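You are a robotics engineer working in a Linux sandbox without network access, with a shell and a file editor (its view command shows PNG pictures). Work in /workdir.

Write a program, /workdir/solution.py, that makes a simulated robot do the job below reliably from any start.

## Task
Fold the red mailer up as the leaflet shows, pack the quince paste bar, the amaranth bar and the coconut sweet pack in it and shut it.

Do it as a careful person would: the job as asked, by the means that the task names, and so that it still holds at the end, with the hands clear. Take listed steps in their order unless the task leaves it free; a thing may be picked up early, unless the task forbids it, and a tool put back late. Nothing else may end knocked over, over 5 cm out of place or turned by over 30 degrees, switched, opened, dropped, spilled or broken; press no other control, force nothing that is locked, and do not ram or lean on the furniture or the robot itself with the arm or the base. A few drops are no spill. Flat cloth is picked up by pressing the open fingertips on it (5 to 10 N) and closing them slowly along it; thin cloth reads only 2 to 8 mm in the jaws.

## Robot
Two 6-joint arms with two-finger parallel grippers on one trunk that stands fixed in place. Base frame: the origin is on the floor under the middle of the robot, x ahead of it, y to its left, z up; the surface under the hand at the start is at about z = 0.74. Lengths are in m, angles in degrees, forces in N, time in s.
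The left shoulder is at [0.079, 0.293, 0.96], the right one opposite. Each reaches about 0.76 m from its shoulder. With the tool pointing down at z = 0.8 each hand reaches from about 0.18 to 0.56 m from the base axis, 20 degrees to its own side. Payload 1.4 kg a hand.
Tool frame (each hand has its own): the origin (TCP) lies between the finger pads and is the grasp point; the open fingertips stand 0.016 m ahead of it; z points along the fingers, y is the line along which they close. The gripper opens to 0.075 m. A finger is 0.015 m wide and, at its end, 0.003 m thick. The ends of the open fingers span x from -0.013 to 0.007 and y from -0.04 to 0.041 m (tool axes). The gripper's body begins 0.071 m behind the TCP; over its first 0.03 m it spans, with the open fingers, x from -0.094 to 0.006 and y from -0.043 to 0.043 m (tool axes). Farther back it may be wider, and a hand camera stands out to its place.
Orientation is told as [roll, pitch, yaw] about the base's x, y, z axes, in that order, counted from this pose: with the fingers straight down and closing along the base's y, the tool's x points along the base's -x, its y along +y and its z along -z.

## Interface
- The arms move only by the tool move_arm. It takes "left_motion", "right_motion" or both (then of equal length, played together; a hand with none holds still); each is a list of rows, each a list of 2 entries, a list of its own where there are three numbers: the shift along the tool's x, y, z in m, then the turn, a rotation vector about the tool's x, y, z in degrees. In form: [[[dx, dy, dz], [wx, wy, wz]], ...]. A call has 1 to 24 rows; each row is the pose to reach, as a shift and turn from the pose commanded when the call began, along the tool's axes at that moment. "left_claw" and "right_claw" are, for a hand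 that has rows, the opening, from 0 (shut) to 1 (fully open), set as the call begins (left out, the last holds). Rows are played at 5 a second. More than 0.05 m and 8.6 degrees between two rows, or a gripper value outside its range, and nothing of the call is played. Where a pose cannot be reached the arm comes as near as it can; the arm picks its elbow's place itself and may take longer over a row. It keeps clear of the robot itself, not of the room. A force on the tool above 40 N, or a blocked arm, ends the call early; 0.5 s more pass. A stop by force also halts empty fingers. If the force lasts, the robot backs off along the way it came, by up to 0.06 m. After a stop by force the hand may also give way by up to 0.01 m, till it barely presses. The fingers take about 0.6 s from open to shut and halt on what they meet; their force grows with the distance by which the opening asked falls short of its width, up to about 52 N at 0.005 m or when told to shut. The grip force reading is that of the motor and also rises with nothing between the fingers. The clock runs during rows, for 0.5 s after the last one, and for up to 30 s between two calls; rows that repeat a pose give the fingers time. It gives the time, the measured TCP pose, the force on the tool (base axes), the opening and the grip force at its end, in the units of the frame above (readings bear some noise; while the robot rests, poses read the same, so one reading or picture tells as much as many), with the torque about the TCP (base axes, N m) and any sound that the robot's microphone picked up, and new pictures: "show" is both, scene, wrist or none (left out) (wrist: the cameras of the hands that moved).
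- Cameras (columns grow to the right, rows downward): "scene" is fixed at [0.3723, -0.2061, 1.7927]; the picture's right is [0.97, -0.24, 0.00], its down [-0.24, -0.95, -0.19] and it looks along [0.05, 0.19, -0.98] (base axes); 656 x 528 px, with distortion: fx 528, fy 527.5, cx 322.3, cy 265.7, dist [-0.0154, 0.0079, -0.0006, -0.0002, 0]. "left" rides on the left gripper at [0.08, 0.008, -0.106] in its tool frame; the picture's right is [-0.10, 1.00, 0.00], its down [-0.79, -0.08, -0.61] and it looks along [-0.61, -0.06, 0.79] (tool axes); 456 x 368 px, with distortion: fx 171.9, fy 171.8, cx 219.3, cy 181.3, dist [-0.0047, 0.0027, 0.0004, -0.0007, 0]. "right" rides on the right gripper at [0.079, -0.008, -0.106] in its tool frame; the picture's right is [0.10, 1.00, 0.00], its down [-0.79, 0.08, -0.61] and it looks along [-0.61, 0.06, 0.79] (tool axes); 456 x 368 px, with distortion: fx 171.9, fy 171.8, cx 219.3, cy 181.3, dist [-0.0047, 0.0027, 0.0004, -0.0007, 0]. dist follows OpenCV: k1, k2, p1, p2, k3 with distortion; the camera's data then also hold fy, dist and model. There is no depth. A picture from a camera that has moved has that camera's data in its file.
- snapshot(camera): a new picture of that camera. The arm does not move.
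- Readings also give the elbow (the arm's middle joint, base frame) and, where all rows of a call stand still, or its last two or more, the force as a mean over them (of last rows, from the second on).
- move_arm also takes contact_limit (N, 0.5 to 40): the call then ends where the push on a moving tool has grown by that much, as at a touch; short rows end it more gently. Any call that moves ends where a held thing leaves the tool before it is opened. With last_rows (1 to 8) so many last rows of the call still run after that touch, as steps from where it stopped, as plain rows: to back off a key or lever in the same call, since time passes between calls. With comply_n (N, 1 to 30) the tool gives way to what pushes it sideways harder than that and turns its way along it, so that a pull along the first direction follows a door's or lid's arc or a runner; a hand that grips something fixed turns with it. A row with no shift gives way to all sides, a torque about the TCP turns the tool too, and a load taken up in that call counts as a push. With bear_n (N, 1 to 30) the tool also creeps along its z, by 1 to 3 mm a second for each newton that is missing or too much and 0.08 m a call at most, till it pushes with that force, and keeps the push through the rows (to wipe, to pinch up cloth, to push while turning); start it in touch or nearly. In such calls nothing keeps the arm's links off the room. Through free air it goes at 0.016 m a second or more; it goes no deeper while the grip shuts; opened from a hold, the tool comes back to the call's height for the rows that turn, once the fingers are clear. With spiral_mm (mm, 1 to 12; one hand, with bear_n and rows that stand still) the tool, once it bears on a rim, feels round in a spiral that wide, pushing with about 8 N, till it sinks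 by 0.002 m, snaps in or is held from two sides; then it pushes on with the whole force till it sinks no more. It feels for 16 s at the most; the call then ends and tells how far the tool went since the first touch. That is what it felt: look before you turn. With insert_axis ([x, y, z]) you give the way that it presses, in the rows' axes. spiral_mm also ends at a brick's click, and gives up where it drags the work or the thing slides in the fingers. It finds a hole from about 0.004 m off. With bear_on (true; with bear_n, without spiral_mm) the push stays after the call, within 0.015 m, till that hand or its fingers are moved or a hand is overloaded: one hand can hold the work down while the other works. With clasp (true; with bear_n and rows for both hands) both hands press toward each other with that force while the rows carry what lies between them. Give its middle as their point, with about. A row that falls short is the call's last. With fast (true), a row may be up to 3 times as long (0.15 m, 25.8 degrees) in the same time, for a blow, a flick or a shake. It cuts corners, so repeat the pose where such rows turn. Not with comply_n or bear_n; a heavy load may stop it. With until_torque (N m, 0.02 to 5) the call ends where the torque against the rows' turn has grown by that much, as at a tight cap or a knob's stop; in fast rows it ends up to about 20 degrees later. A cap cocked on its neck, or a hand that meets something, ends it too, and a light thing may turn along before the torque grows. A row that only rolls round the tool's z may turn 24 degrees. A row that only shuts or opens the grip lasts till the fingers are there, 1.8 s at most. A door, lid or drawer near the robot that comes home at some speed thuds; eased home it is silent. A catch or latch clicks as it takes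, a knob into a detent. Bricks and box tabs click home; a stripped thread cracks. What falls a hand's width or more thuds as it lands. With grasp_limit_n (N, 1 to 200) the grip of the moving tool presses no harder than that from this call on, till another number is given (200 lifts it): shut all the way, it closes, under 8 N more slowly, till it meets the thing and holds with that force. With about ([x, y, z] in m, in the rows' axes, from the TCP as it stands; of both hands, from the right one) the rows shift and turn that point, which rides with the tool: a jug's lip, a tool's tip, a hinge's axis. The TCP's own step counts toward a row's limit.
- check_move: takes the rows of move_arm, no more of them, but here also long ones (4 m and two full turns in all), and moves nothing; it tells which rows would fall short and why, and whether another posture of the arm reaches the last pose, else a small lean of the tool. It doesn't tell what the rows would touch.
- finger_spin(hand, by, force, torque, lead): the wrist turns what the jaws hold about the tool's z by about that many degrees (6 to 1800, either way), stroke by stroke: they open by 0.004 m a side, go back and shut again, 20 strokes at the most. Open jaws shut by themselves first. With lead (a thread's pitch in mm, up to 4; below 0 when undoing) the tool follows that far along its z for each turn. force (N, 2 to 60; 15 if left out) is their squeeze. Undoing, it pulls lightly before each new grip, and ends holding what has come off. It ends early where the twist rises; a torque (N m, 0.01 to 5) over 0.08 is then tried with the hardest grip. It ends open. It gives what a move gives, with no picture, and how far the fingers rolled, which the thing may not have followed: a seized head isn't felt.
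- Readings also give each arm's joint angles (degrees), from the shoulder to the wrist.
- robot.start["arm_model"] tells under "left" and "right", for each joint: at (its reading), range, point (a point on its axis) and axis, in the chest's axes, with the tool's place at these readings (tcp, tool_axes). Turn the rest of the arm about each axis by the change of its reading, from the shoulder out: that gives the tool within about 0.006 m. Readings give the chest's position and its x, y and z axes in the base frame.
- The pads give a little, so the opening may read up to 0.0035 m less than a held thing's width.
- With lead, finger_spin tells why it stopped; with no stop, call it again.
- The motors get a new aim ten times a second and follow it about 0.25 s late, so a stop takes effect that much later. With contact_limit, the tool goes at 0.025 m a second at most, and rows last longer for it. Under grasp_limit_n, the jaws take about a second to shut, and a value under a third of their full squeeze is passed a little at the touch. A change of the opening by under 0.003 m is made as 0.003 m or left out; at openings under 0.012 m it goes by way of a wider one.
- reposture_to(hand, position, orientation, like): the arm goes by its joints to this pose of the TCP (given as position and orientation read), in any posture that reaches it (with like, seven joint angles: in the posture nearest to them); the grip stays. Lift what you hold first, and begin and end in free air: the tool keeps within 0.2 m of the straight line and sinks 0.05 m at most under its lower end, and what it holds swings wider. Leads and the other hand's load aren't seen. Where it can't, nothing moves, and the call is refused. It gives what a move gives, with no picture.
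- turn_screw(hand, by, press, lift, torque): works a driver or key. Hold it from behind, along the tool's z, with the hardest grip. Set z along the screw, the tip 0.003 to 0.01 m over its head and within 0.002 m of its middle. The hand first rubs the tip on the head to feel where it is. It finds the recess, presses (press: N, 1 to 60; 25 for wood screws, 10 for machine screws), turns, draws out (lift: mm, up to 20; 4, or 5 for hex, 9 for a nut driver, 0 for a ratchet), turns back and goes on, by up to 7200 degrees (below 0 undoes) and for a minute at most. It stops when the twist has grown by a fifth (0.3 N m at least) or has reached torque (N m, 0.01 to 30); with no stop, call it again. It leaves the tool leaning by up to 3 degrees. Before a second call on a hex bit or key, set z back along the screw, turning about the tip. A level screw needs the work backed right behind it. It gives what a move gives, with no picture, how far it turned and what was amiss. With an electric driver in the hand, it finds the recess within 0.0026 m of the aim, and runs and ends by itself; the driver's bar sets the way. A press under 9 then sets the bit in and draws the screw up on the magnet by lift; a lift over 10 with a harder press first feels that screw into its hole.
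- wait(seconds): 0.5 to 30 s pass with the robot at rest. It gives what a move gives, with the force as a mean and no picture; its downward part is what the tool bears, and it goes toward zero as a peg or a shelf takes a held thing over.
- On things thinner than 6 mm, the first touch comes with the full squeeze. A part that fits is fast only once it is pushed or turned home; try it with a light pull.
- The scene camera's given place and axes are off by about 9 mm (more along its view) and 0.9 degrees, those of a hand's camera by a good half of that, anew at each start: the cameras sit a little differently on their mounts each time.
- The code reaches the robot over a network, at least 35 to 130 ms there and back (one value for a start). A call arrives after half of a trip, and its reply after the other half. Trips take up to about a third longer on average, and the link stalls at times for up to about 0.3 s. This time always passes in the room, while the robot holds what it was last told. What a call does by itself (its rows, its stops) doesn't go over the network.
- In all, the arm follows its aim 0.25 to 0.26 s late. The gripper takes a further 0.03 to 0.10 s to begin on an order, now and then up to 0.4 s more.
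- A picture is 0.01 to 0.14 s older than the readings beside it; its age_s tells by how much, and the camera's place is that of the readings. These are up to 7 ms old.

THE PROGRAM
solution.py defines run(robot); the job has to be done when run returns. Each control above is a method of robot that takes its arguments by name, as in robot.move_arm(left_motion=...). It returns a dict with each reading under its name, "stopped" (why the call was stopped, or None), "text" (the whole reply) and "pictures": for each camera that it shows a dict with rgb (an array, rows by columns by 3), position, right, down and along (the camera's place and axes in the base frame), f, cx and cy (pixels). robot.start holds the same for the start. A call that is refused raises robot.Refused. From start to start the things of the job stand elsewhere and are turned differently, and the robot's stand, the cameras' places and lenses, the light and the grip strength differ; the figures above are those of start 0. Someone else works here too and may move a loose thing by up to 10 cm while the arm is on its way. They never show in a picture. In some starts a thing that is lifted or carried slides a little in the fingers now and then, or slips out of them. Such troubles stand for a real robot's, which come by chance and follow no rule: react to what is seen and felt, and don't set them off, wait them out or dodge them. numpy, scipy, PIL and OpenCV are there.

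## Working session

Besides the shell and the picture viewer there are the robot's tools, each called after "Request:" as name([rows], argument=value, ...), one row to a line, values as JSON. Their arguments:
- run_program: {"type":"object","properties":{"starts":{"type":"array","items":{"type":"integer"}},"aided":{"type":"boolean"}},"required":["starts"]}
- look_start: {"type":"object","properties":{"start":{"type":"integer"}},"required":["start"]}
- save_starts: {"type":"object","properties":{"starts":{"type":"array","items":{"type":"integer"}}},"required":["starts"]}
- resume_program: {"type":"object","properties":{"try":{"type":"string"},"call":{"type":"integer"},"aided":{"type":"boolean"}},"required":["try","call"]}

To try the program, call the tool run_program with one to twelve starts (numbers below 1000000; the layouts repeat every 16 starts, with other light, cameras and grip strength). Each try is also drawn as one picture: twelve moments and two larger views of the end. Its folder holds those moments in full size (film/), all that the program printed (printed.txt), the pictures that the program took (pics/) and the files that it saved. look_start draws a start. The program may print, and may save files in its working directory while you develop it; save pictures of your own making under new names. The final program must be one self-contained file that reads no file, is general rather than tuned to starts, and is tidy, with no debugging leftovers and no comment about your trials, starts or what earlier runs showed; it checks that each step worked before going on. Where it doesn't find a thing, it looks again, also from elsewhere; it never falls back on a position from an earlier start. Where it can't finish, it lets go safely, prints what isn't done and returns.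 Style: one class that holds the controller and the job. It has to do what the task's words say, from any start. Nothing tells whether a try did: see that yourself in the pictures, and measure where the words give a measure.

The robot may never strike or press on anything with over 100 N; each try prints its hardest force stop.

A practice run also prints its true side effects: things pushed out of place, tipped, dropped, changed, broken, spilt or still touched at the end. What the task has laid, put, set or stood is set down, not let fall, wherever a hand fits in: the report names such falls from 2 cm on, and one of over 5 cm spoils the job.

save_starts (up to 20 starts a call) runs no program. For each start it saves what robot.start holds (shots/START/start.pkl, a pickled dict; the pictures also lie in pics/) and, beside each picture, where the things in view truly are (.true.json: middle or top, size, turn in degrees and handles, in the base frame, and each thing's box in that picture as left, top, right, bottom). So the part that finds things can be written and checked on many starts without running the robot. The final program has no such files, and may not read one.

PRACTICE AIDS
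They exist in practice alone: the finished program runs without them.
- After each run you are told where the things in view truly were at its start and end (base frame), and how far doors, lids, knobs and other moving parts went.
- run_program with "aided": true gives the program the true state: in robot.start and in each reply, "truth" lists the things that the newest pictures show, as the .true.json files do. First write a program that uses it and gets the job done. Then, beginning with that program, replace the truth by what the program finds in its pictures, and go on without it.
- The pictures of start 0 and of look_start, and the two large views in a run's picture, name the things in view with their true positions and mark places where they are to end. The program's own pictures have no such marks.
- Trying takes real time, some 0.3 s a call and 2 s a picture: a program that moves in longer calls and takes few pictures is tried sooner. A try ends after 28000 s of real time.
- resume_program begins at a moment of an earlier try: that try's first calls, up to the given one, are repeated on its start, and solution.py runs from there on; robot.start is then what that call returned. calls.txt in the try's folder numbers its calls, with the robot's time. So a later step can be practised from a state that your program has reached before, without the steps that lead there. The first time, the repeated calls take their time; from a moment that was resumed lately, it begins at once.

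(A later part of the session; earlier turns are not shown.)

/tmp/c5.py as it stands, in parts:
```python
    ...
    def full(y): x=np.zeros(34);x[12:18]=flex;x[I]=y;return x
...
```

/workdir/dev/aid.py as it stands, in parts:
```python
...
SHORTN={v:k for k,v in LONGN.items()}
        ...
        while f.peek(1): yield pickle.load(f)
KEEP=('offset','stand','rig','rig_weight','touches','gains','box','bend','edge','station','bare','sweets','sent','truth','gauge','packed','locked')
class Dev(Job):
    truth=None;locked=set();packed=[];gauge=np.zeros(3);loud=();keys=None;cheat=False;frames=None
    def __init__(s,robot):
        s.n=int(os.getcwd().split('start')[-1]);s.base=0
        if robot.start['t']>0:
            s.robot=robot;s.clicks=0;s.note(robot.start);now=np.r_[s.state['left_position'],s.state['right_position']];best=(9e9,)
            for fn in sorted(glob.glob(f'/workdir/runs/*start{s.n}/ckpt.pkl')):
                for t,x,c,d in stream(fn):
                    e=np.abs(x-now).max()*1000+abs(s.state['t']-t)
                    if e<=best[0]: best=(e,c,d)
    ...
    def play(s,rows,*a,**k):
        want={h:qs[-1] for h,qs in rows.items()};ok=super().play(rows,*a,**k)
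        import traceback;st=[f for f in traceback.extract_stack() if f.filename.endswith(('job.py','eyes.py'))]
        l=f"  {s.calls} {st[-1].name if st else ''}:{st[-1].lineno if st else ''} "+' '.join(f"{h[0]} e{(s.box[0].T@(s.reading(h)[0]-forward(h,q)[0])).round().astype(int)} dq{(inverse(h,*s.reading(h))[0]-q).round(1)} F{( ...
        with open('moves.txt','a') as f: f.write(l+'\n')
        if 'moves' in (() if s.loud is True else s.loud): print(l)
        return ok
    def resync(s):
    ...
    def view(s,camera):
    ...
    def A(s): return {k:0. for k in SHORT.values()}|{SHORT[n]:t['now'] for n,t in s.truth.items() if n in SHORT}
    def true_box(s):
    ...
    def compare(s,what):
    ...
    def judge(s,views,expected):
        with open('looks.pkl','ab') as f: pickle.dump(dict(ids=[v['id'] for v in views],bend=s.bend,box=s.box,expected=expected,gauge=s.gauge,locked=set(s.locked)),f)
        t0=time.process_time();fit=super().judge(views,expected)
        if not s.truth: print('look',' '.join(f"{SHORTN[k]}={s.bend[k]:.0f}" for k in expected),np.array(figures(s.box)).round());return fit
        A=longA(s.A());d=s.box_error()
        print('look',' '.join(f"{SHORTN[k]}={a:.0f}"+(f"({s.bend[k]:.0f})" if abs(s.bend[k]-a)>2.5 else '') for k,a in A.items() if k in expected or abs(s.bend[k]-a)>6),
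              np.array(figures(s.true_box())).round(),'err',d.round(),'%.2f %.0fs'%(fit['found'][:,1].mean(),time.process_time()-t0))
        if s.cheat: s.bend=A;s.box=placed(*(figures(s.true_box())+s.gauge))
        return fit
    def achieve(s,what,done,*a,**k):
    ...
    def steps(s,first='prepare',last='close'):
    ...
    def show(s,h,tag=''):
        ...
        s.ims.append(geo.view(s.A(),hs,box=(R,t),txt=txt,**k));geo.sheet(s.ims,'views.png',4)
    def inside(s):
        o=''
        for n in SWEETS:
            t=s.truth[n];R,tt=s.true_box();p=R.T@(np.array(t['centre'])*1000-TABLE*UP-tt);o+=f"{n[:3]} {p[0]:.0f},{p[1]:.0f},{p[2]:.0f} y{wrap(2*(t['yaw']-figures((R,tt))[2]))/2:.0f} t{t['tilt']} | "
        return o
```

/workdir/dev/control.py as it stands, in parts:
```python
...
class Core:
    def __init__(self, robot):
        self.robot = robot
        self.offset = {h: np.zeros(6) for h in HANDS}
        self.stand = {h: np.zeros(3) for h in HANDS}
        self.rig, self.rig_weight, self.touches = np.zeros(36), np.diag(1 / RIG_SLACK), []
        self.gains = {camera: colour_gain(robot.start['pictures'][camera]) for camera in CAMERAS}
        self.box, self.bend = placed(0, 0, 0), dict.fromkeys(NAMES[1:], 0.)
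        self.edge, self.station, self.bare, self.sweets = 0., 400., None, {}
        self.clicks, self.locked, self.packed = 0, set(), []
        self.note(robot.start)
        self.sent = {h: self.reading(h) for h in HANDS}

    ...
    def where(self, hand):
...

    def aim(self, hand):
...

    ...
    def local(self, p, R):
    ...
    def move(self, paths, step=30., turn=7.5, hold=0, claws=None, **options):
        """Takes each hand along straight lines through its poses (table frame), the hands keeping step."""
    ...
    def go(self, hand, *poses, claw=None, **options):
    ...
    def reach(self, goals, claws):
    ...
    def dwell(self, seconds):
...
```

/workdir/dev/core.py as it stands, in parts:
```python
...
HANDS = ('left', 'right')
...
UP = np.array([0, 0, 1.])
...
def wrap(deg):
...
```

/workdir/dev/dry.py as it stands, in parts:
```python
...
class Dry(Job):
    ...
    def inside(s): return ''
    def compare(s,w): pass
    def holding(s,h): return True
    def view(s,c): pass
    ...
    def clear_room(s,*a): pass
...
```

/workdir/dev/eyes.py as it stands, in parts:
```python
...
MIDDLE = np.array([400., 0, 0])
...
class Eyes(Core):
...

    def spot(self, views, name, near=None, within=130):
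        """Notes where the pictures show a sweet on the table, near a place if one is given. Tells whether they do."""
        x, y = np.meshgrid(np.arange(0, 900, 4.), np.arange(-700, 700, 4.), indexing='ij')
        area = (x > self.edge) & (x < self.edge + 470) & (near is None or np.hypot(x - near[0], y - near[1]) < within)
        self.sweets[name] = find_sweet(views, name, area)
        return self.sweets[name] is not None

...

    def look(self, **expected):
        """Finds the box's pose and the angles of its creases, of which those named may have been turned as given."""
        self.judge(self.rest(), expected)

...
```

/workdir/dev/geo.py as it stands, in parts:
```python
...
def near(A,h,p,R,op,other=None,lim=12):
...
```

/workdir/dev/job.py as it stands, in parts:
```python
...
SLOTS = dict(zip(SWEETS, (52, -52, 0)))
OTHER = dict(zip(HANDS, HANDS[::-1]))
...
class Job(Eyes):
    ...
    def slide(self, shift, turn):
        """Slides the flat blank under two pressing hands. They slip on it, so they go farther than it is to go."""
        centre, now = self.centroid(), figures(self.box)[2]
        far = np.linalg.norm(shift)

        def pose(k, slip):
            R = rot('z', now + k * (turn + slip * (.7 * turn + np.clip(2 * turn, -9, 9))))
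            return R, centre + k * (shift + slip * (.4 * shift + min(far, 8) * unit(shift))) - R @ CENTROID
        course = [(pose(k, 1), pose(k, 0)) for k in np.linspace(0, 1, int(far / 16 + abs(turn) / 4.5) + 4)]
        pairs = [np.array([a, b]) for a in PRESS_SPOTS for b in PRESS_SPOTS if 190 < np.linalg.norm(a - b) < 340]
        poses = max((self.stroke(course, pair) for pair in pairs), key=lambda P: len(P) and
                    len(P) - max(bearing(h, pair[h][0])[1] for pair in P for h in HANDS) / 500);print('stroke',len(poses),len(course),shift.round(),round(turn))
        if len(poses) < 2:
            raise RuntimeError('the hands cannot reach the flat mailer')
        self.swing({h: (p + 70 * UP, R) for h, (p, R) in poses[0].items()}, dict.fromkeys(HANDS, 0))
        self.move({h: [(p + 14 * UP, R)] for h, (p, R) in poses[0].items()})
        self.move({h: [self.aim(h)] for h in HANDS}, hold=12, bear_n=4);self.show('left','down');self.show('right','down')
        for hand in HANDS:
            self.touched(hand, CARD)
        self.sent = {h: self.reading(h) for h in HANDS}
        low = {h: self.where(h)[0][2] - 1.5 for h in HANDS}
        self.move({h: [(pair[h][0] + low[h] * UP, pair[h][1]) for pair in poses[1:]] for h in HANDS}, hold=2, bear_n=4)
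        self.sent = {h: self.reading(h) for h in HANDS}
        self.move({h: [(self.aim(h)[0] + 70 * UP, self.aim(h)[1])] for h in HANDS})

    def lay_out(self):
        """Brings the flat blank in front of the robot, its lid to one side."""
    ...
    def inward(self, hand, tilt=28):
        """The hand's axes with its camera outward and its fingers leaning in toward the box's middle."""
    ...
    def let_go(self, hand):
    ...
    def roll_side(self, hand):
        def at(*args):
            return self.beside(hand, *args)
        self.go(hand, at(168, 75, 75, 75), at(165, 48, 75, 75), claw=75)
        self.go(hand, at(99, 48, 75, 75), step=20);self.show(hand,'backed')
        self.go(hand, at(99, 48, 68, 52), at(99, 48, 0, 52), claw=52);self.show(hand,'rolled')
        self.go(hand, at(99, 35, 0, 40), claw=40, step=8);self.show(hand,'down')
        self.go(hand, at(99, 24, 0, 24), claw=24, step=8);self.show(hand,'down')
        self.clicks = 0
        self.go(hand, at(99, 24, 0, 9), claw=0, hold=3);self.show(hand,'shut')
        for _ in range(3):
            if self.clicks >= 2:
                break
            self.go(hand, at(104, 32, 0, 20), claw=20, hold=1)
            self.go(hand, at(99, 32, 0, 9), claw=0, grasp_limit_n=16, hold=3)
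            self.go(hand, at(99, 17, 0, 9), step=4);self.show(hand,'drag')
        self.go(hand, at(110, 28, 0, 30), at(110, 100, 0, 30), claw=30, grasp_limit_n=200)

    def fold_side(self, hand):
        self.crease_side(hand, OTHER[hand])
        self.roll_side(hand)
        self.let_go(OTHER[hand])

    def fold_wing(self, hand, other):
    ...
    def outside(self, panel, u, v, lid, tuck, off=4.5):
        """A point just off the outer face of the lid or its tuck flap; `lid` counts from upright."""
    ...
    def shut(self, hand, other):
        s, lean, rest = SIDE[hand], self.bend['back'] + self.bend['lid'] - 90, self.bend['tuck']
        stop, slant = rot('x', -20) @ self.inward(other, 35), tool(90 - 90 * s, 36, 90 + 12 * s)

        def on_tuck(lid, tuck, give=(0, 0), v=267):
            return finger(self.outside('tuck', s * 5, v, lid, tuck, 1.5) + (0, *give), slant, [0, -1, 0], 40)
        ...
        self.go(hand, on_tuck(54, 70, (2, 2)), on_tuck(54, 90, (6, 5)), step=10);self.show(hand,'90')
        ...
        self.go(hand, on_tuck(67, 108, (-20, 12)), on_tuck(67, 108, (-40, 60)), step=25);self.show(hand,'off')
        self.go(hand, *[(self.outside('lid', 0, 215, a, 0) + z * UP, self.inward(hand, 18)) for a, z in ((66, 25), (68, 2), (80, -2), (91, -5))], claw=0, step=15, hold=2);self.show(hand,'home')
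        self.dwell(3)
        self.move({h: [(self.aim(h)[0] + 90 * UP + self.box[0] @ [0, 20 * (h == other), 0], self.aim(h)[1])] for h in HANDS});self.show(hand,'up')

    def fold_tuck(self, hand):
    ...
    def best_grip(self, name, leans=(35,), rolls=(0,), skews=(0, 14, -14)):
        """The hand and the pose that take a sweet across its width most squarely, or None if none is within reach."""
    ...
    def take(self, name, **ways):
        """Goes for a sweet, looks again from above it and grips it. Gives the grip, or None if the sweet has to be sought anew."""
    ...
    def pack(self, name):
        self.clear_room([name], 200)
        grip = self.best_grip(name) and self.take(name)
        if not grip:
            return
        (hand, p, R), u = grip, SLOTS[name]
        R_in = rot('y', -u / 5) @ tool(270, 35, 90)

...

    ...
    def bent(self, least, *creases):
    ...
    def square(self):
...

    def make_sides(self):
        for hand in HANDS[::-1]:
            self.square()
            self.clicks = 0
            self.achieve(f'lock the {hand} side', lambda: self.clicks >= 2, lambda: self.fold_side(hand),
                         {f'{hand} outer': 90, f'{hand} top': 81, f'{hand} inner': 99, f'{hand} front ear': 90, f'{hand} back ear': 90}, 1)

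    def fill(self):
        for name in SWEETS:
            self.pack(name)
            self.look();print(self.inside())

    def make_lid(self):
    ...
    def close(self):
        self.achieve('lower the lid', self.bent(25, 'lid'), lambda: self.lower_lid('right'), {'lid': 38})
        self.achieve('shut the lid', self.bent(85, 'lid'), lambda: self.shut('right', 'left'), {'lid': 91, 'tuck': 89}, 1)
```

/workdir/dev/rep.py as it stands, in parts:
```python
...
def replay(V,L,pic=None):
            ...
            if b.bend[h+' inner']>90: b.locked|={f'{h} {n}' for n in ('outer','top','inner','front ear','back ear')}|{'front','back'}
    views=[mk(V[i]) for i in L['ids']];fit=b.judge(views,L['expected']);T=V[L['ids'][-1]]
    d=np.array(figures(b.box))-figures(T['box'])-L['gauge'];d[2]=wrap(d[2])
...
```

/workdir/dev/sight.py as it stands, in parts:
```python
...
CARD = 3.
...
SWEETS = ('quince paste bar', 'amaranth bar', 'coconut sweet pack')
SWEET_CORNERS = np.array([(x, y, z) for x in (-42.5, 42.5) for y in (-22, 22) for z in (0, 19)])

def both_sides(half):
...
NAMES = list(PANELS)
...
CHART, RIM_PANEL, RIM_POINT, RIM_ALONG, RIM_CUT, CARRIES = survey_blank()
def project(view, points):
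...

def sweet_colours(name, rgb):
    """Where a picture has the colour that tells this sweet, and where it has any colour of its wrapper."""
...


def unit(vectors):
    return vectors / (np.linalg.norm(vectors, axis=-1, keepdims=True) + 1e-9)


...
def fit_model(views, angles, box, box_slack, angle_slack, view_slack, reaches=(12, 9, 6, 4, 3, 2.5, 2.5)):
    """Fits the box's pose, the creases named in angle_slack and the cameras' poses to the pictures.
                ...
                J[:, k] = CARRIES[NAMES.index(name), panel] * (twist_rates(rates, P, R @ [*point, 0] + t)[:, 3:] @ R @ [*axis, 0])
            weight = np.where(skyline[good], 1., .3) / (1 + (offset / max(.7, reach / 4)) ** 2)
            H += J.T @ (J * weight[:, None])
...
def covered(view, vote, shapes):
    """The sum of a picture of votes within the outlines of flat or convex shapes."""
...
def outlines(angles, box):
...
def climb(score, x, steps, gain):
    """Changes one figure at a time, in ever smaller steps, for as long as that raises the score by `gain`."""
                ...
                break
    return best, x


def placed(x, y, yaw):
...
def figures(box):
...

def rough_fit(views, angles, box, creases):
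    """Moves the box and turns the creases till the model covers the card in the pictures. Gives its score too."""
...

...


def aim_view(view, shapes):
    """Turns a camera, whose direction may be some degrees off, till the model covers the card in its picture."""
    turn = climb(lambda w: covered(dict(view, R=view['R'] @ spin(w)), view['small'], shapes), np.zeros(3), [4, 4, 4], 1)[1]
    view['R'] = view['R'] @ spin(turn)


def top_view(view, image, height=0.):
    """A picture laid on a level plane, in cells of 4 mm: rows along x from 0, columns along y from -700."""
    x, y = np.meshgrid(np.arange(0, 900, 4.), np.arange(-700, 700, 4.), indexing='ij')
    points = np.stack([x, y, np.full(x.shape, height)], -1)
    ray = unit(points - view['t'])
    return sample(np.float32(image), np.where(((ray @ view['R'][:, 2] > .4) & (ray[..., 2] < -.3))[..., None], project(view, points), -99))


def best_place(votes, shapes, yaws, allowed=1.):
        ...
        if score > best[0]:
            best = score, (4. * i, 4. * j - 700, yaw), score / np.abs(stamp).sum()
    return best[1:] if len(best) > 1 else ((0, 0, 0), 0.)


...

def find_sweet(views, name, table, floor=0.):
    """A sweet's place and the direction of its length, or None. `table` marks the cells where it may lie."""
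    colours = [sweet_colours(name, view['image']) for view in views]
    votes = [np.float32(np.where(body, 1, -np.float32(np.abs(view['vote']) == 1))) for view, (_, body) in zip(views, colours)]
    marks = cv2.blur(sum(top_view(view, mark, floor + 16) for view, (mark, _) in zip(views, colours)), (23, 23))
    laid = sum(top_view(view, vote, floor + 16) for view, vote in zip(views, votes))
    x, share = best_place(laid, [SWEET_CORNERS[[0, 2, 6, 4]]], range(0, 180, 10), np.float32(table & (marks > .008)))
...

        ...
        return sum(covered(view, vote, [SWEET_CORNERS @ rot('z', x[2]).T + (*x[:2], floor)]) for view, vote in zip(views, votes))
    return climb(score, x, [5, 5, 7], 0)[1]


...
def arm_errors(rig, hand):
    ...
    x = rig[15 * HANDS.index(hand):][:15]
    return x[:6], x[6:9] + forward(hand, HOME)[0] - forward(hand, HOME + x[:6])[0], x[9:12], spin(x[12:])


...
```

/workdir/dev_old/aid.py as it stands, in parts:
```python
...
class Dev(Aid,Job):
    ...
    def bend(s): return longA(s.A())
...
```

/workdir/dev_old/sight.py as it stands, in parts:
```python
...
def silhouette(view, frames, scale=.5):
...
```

View /tmp/v.png

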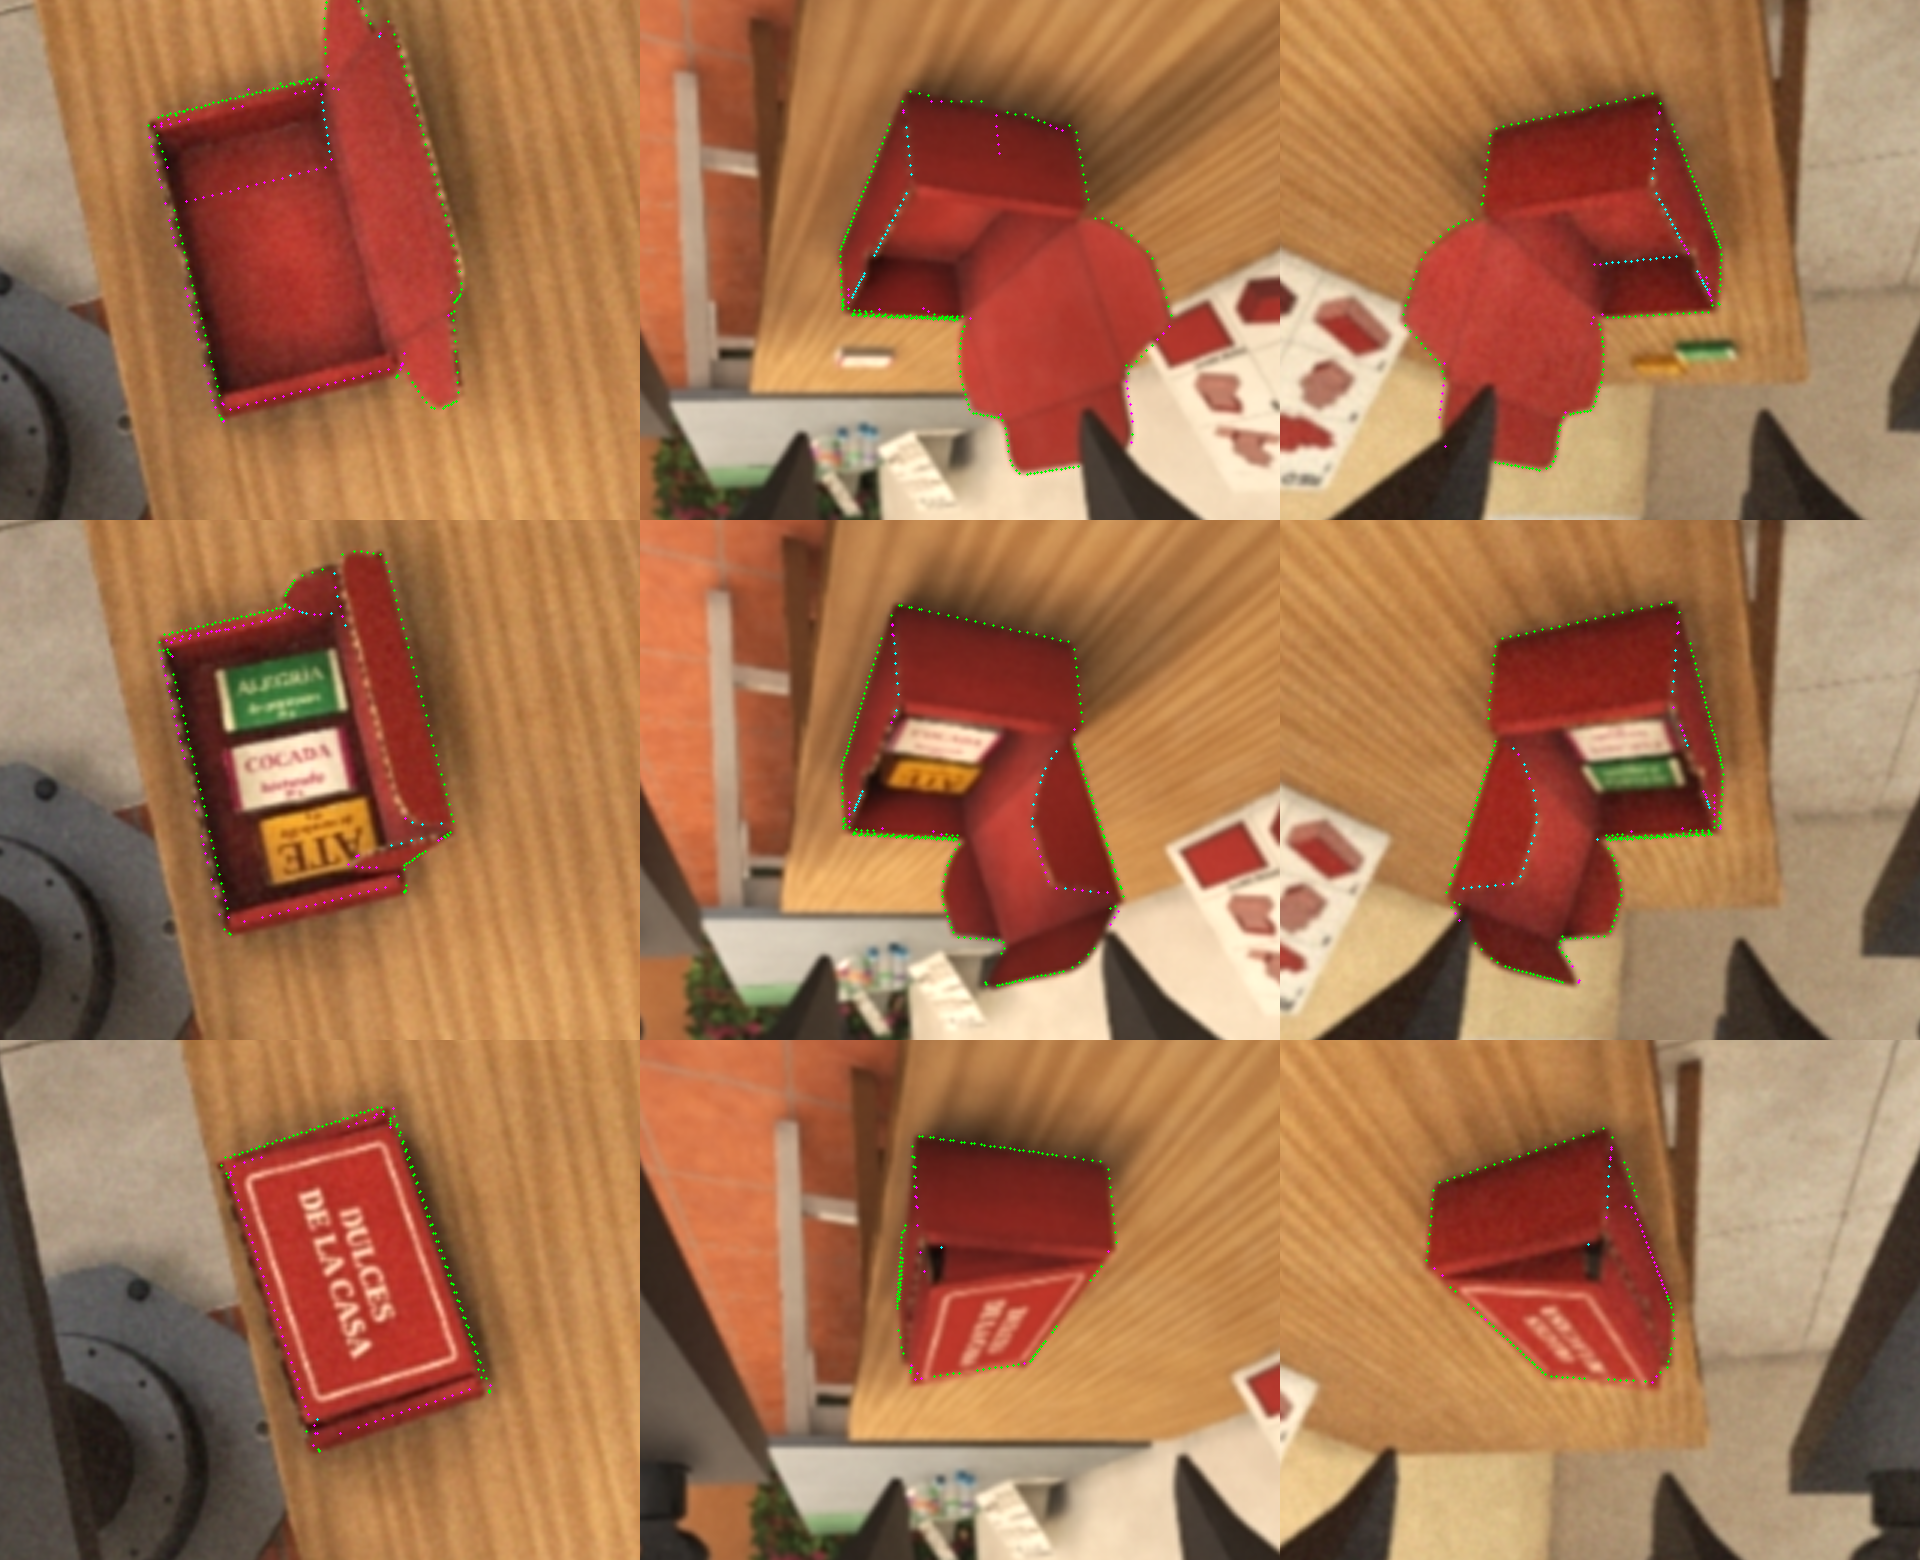

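```bash
cd /workdir/dev; python rep.py 069 "(198,165)"
```

```text
165 F=6 T=9 err[0.5 0.1 0. ] 0.92
198 B=96(93) L=-12(-19) T=10(22) lbe=-45 lw=0(14) rbe=-45(-42) rw=0(7) err[ 2.5 -4.  -0.1] 0.83
```

View /tmp/v.png

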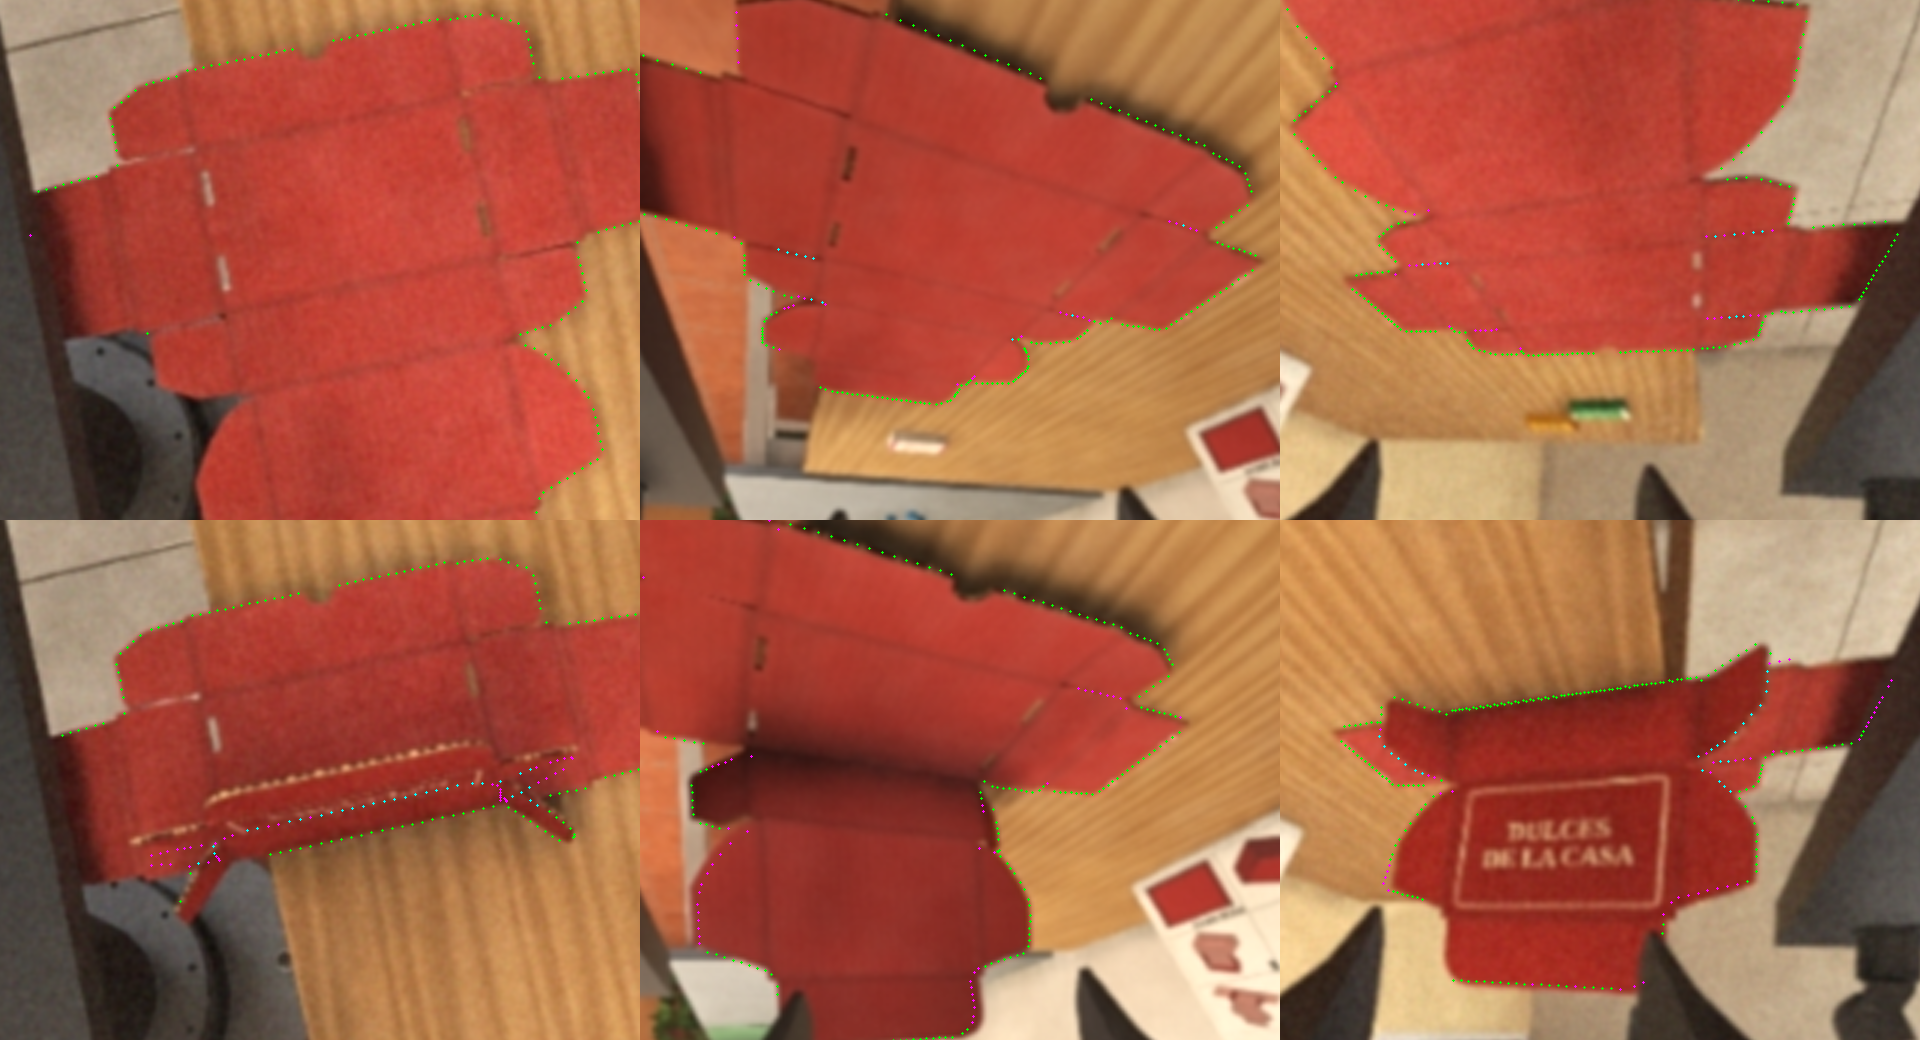

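```bash
cd /workdir/dev; python - <<'E'
s=open('sight.py').read()
s=s.replace("weight = np.where(skyline[good], 1., .3) /","weight = np.where(skyline[good], 1., .3 * (reach < 5)) /")
s=s.replace('''def find_sweet(''','''def through_opening(view, angles, box):
    """A view with all blacked out but the inside of the box."""
    mask = np.zeros(view['vote'].shape, np.uint8)
    rim = np.array([(u, v, 60) for u, v in both_sides([(90, -57), (90, 57)])]) @ box[0].T + box[1]
    lid = [shape for name, shape in zip(NAMES, outlines(angles, box)) if CARRIES[NAMES.index('lid'), NAMES.index(name)]]
    for shape in [rim] + lid:
        cv2.fillPoly(mask, [np.int32(np.clip(project(view, shape), -3e3, 3e3) * 16)], int(shape is rim), shift=4)
    return dict(view, image=view['image'] * mask[..., None], vote=view['vote'] * mask)


def find_sweet(''')
s=s.replace('''def top_view(view, image, height=0.):
    """A picture laid on a level plane, in cells of 4 mm: rows along x from 0, columns along y from -700."""
    x, y = np.meshgrid(np.arange(0, 900, 4.), np.arange(-700, 700, 4.), indexing='ij')
    points = np.stack([x, y, np.full(x.shape, height)], -1)
''','''def top_view(view, image, height=0.):
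    """A picture laid on a level plane, in the cells of the table's chart."""
    points = np.stack([CELL_X, CELL_Y, np.full(CELL_X.shape, height)], -1)
''')
s=s.replace("SWEET_CORNERS =","CELL_X, CELL_Y = np.meshgrid(np.arange(0, 900, 4.), np.arange(-700, 700, 4.), indexing='ij')\nSWEET_CORNERS =")
s=s.replace("best = score, (4. * i, 4. * j - 700, yaw), score","best = score, (CELL_X[i, j], CELL_Y[i, j], yaw), score")
open('sight.py','w').write(s)

s=open('eyes.py').read()
s=s.replace('''        x, y = np.meshgrid(np.arange(0, 900, 4.), np.arange(-700, 700, 4.), indexing='ij')
        area = (x > self.edge) & (x < self.edge + 470) & (near is None or np.hypot(x - near[0], y - near[1]) < within)
''','''        area = (CELL_X > self.edge) & (CELL_X < self.edge + 470)
        if near is not None:
            area &= np.hypot(CELL_X - near[0], CELL_Y - near[1]) < 130
''').replace("near=None, within=130)","near=None)")
a=s.index('    def look(self')
s=s[:a]+'''    def boxed(self, name):
        """Where the last pictures show a sweet in the box, as (u, v, its turn from lying along v), or None."""
        x, y, yaw = figures(self.box)
        found = find_sweet([through_opening(view, self.bend, self.box) for view in self.views], name,
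                           np.hypot(CELL_X - x, CELL_Y - y) < 85, CARD)
        return None if found is None else (*self.local(found * (1, 1, 0), np.eye(3))[0][:2], wrap(2 * (found[2] - yaw - 90)) / 2)

    def look(self, **expected):
        """Finds the box's pose and the angles of its creases, of which those named may have been turned as given."""
        for peer in (self.rest, lambda: self.peer((300, -330, 330), MIDDLE + 60 * UP)):
            self.views = peer()
            if self.judge(self.views, expected):
                return
        raise RuntimeError('the mailer was not recognised')

    def judge(self, views, expected):
        """Fits the model to pictures from several first guesses and keeps the best fit. Tells whether it is a good one."""
        slacks = {name: 10 if name in expected else 4 for name, angle in self.bend.items()
                  if (abs(angle) > 3 or name in expected) and name not in self.locked}
        free = [name for name in expected if name in slacks and not any(part in name for part in ('top', 'inner'))]
        hoped = dict(self.bend, **expected)

        def fitted(angles, box):
            fit = fit_model([dict(view) for view in views], angles, box, [10, 10, 0, 0, 0, 4], slacks, [[.7] * 3 + [.15] * 3] * len(views))
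            return dict(fit, score=silhouette(views, fit['angles'], fit['box']) + 2 * fit['found'][:, 1].sum())
        fits = [fitted(hoped, self.box)] + [fitted(*rough_fit(views, angles, self.box, free)) for angles in (hoped, self.bend)]
        best = max(fits, key=lambda fit: fit['score']);self.fits=fits
        if best['found'][:, 1].mean() < .7:
            x, y, yaw = figures(self.box)
            places = [placed(x + dx, y + dy, yaw + turn) for dx in range(-120, 121, 30) for dy in range(-120, 121, 30) for turn in (-30, 0, 30)]
            for angles in (hoped, self.bend):
                fits.append(fitted(*rough_fit(views, angles, max(places, key=lambda box: silhouette(views, angles, box)), free)))
            best = max(fits, key=lambda fit: fit['score'])
        self.fit=best
        if best['found'][:, 1].mean() < .55:
            return False
        self.bend, self.box = best['angles'], best['box']
        return True
'''
open('eyes.py','w').write(s)

s=open('sight.py').read()
a=s.index('def rough_fit');b=s.index('def aim_view')
s=s[:a]+'''def silhouette(views, angles, box):
    """How well the model covers the card in the pictures, and nothing else."""
    shapes = outlines(angles, box)
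    return sum(covered(view, view['small'], shapes) for view in views)


def rough_fit(views, angles, box, creases):
    """Moves the box and turns the creases till the model covers the card in the pictures."""
    def state(x):
        return dict(angles, **dict(zip(creases, x[3:]))), placed(*x[:3])
    return state(climb(lambda x: silhouette(views, *state(x)), [*figures(box), *(angles[c] for c in creases)],
                       [16, 16, 8] + [20] * len(creases), 6))


'''+s[b:]
s=s.replace("    return best, x\n","    return x\n").replace("[4, 4, 4], 1)[1]","[4, 4, 4], 1)").replace("[5, 5, 7], 0)[1]","[5, 5, 7], 0)")
open('sight.py','w').write(s)

s=open('job.py').read()
s=s.replace("        x, y = np.meshgrid(np.arange(0, 900, 4.), np.arange(-700, 700, 4.), indexing='ij')\n        own = self.sweets[name]\n","        x, y, own = CELL_X, CELL_Y, self.sweets[name]\n")
s=s.replace('''        self.clear_room([name], 200)
        grip = self.best_grip(name) and self.take(name)
''','''        if self.sweets[name] is None or not self.best_grip(name):
            self.clear_room([name], 200)
        grip = self.best_grip(name) and self.take(name)
''')
s=s.replace('''        (hand, p, R), u = grip, SLOTS[name]
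''','''        (hand, p, R), u, self.sweets[name] = grip, SLOTS[name], None
''')
s=s.replace('''            self.pack(name)
            self.look();print(self.inside())
''','''            self.achieve(f'pack the {name}', lambda: self.boxed(name), lambda: self.pack(name), {}, 5);print(self.boxed(name) and np.round(self.boxed(name)),self.inside())
''')
s=s.replace('''        self.go(hand, *[(self.outside('lid', 0, 215, a, 0) + z * UP, self.inward(hand, 18)) for a, z in ((66, 25), (68, 2), (80, -2), (91, -5))], claw=0, step=15, hold=2);self.show(hand,'home')
        self.dwell(3)
        self.move({h: [(self.aim(h)[0] + 90 * UP + self.box[0] @ [0, 20 * (h == other), 0], self.aim(h)[1])] for h in HANDS});self.show(hand,'up')
''','''        self.go(other, ([-s * 12, 74, 10], stop), ([-s * 20, 90, 45], stop), ([-s * 170, 90, 90], stop), step=40)

    def press_home(self, hand):
        def at(lid, above):
            return self.outside('lid', 0, 215, lid, 0) + above * UP, self.inward(hand, 18)
        self.reach({hand: at(66, 45)}, {hand: 0})
        self.go(hand, at(68, 2), at(80, -2), at(91, -5), step=15, hold=2);self.show(hand,'home')
        self.dwell(2)
        self.go(hand, at(91, 60))
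''')
s=s.replace('''        self.achieve('shut the lid', self.bent(85, 'lid'), lambda: self.shut('right', 'left'), {'lid': 91, 'tuck': 89}, 1)
''','''        self.achieve('tuck the flap in', self.bent(64, 'lid'), lambda: self.shut('right', 'left'), {'lid': 76, 'tuck': 100})
        self.achieve('press the lid home', self.bent(87, 'lid'), lambda: self.press_home('right'), {'lid': 91, 'tuck': 89})
''')
a=s.index('    def make_sides');b=s.index('    def fill')
s=s[:a]+'''    def make_sides(self):
        for hand in HANDS[::-1]:
            self.square()
            self.clicks = 0
            self.achieve(f'lock the {hand} side', lambda: f'{hand} inner' in self.locked, lambda: self.fold_side(hand), {}, 1)

'''+s[b:]
s=s.replace('''        self.let_go(OTHER[hand])
''','''        if self.clicks >= 2:
            folded = {f'{hand} {name}': angle for name, angle in SIDE_FOLDED.items()} | {'front': 89, 'back': 89}
            self.bend.update(folded)
            self.locked.update(folded)
        self.let_go(OTHER[hand])
''')
s=s.replace("OTHER = ","SIDE_FOLDED = {'outer': 90, 'top': 80, 'inner': 100, 'front ear': 90, 'back ear': 90}\nOTHER = ")
s=s.replace('''        self.move({h: [(self.aim(h)[0] + 70 * UP, self.aim(h)[1])] for h in HANDS})

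    def lay_out''','''        self.move({h: [(self.aim(h)[0] + 70 * UP, self.aim(h)[1])] for h in HANDS})

    def lay_out''')
open('job.py','w').write(s)
s=open('control.py').read()
s=s.replace("self.clicks, self.locked, self.packed = 0, set(), []","self.clicks, self.locked, self.views = 0, set(), []")
open('control.py','w').write(s)
s=open('aid.py').read()
s=s.replace("t0=time.process_time();fit=super().judge(views,expected)","t0=time.process_time();ok=super().judge(views,expected);fit=s.fit").replace("return fit","return ok")
s=s.replace("if s.cheat: s.bend=A;s.box=placed(*(figures(s.true_box())+s.gauge))","if s.cheat and (np.abs(d).max()>5 or any(abs(s.bend[k]-a)>12 for k,a in A.items() if k not in s.locked)): print('CHEAT');s.bend=A;s.box=placed(*(figures(s.true_box())+s.gauge));ok=True")
s=s.replace("'gauge','packed','locked')","'gauge','locked')").replace("packed=[];","views=();")
s=s.replace('''    def inside(s):
        o=\'\'''','''    def inside(s):
        o=''
        if not s.truth: return o''')
open('aid.py','w').write(s)
s=open('rep.py').read()
s=s.replace("fit=b.judge(views,L['expected']);","b.views=views;b.judge(views,L['expected']);fit=b.fit;")
s=s.replace("""{fit['found'][:,1].mean():.2f}\"""","""{fit['found'][:,1].mean():.2f} {[int(f['score']-fit['score']) for f in b.fits]}\"
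    if 'ri' in [SHORTN[k] for k in b.locked] and T['A']['lid']<0: o+=' '+str([b.boxed(n) and np.round(b.boxed(n)).astype(int).tolist() for n in SWEETS])""")
open('rep.py','w').write(s)
s=open('dry.py').read()
s=s.replace("    def compare(s,w): pass","    def compare(s,w): pass\n    def boxed(s,n): return s.sweets[n] is None and (0,0,0)")
open('dry.py','w').write(s)
E
time python rep.py 069 | cut -c1-150; python dry.py 388 -55 0 | tail -8
```

```text
135 F=2 T=9 err[ 0.6  0.9 -0.2] 0.91 [0, 0, 0]
145 F=5 T=9 err[ 0.7  0.8 -0.1] 0.92 [-7, -10, 0]
155 F=5 T=9 err[ 0.7  0.9 -0.1] 0.93 [-4, -5, 0]
165 F=6 T=9 err[ 1.2  0.4 -0. ] 0.91 [-3, 0, 0]
175 F=12 T=9 err[ 0.2  1.3 -0.1] 0.91 [0, -1, 0]
185 B=-0 L=0 lbe=0 rbe=0 err[-0.3  1.6  0.1] 0.89 [-8734, -14, 0]
198 B=96 L=-12(-16) lbe=-45(-48) rbe=-45 err[ 0.5 -1.2 -0.3] 0.92 [0, -239, -447]
212 F=82 err[ 0.3  0.9 -0.1] 0.91 [-14, 0, -14]
222 L=-12(-18) T=10(19) err[-0.1  0.4  0.2] 0.89 [0, 0, 0]
236 rfe=75 rbe=74 err[ 0.8 -0.6  0.1] 0.90 [0, 0, -114]
250 lfe=74 lbe=73 err[ 0.2  0.3 -0. ] 0.91 [0, 0, -153]
281 rfe=90(81) rbe=90(79) ro=90(84) rt=78(80) ri=101(110) err[ 0.  -0.  -0.3] 0.91 [-425, 0, -73]
306 L=-13(-5) lfe=90(75) lbe=90(73) lo=90 lt=80(73) li=99 err[0.3 0.4 0.2] 0.83 [0, -1, -103] [None, None, None]
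323  err[ 0.2  0.1 -0.1] 0.84 [0, 0, 0] [[50, 10, 2], None, None]
340  err[-0.5  0.5 -0.2] 0.84 [0, 0, 0] [[50, 11, -1], [-55, 4, 0], None]
357  err[-0.7  1.  -0.2] 0.84 [0, 0, 0] [[55, 11, 6], [-4, -1, 0], [-4, 0, -2]]
366  err[-0.6  0.7 -0.2] 0.82 [0, 0, 0] [[50, 14, -11], [-2, 3, 0], [-2, 6, -5]]
377 rw=91(93) err[ 0.2  0.2 -0. ] 0.83 [-17, 0, -16] [[49, 12, -1], [-3, 4, 0], [-1, 5, 0]]
388 lw=89(94) err[-0.2  1.   0.1] 0.86 [-6, 0, 0] [[52, 12, 0], [-2, 0, 0], [-2, 5, -2]]
398 T=49(55) err[-0.6  0.3 -0.1] 0.84 [0, -11, -11] [[48, 11, -8], [-3, 2, 0], [-3, 5, -3]]
410 L=39(42) err[-1.3  0.7  0.3] 0.89 [0, 0, -1]
426 L=76(80) T=100(90) err[-1.8  0.9  0.3] 0.78 [-14, -24, 0]
fold the right wing
fold the left wing
fold the tuck flap
lower the lid
tuck the flap in
    move shut 313 l-room:1([ 24  73  34  74  50 -60])
press the lid home
163 1016
real	0m23.034s
user	0m20.384s
sys	0m1.029s
```

```bash
cd /workdir/dev; python - <<'E'
s=open('sight.py').read()
a=s.index('def sweet_colours');b=s.index('def unit(')
s=s[:a]+'''def sweet_votes(name, view):
    """Where a picture has the colour that tells this sweet, and how far each pixel speaks for or against the sweet."""
    r, g, b = np.moveaxis(view['image'], -1, 0)
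    yellow = (b < .24 * r) & (g > .52 * r) & (r > 45)
    green = (g > 1.2 * r) & (g > 1.2 * b) & (g > 18)
    pink = (b > g) & (b > .38 * r) & (g < .62 * r) & (r > 60)
    white = (b > .6 * r) & (g > .7 * r) & (r > 75)
    against = -np.float32((np.abs(view['vote']) == 1) | yellow | green | pink)
    if name == 'quince paste bar':
        return yellow, np.where((b < .27 * r) & (b < .55 * g) & (r > 25), 1, against)
    if name == 'amaranth bar':
        return green, np.where((g > r) & (g > 1.1 * b), 1, np.where(white, .4, against))
    return pink, np.where(pink | white & (g < r * 1.05) | (b > .8 * g) & (b > .42 * r) & (r > 75) & (g < r), 1, against)


'''+s[b:]
s=s.replace('''    colours = [sweet_colours(name, view['image']) for view in views]
    votes = [np.float32(np.where(body, 1, -np.float32(np.abs(view['vote']) == 1))) for view, (_, body) in zip(views, colours)]
    marks = cv2.blur(sum(top_view(view, mark, floor + 16) for view, (mark, _) in zip(views, colours)), (23, 23))
''','''    marks, votes = zip(*(map(np.float32, sweet_votes(name, view)) for view in views))
    marks = cv2.blur(sum(top_view(view, mark, floor + 16) for view, mark in zip(views, marks)), (23, 23))
''')
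open('sight.py','w').write(s)
E
python rep.py 069 | cut -c1-150 | sed -n 13,20p
cat > ../solution.py <<'E'
import sys
sys.path.insert(0,'/workdir/dev')
from aid import *
def run(robot):
    b=Dev(robot);b.cheat=True
    b.steps()
E
```

```text
306 L=-13(-5) lfe=90(75) lbe=90(73) lo=90 lt=80(73) li=99 err[0.3 0.4 0.2] 0.83 [0, -1, -103] [None, None, None]
323  err[ 0.2  0.1 -0.1] 0.84 [0, 0, 0] [[50, 10, 2], None, None]
340  err[-0.5  0.5 -0.2] 0.84 [0, 0, 0] [[50, 11, -1], [-55, 9, 1], None]
357  err[-0.7  1.  -0.2] 0.84 [0, 0, 0] [[55, 11, 6], [-58, 6, 0], [-3, -1, 3]]
366  err[-0.6  0.7 -0.2] 0.82 [0, 0, 0] [[50, 14, -11], [-55, 11, -7], [-1, 5, -3]]
377 rw=91(93) err[ 0.2  0.2 -0. ] 0.83 [-17, 0, -16] [[48, 12, -8], [-56, 14, -6], [-2, 3, -3]]
388 lw=89(94) err[-0.2  1.   0.1] 0.86 [-6, 0, 0] [[52, 12, 0], [-55, 10, 0], [-1, 4, 4]]
398 T=49(55) err[-0.6  0.3 -0.1] 0.84 [0, -11, -11] [[48, 11, -8], [-52, 11, -13], [-3, 5, 2]]
```

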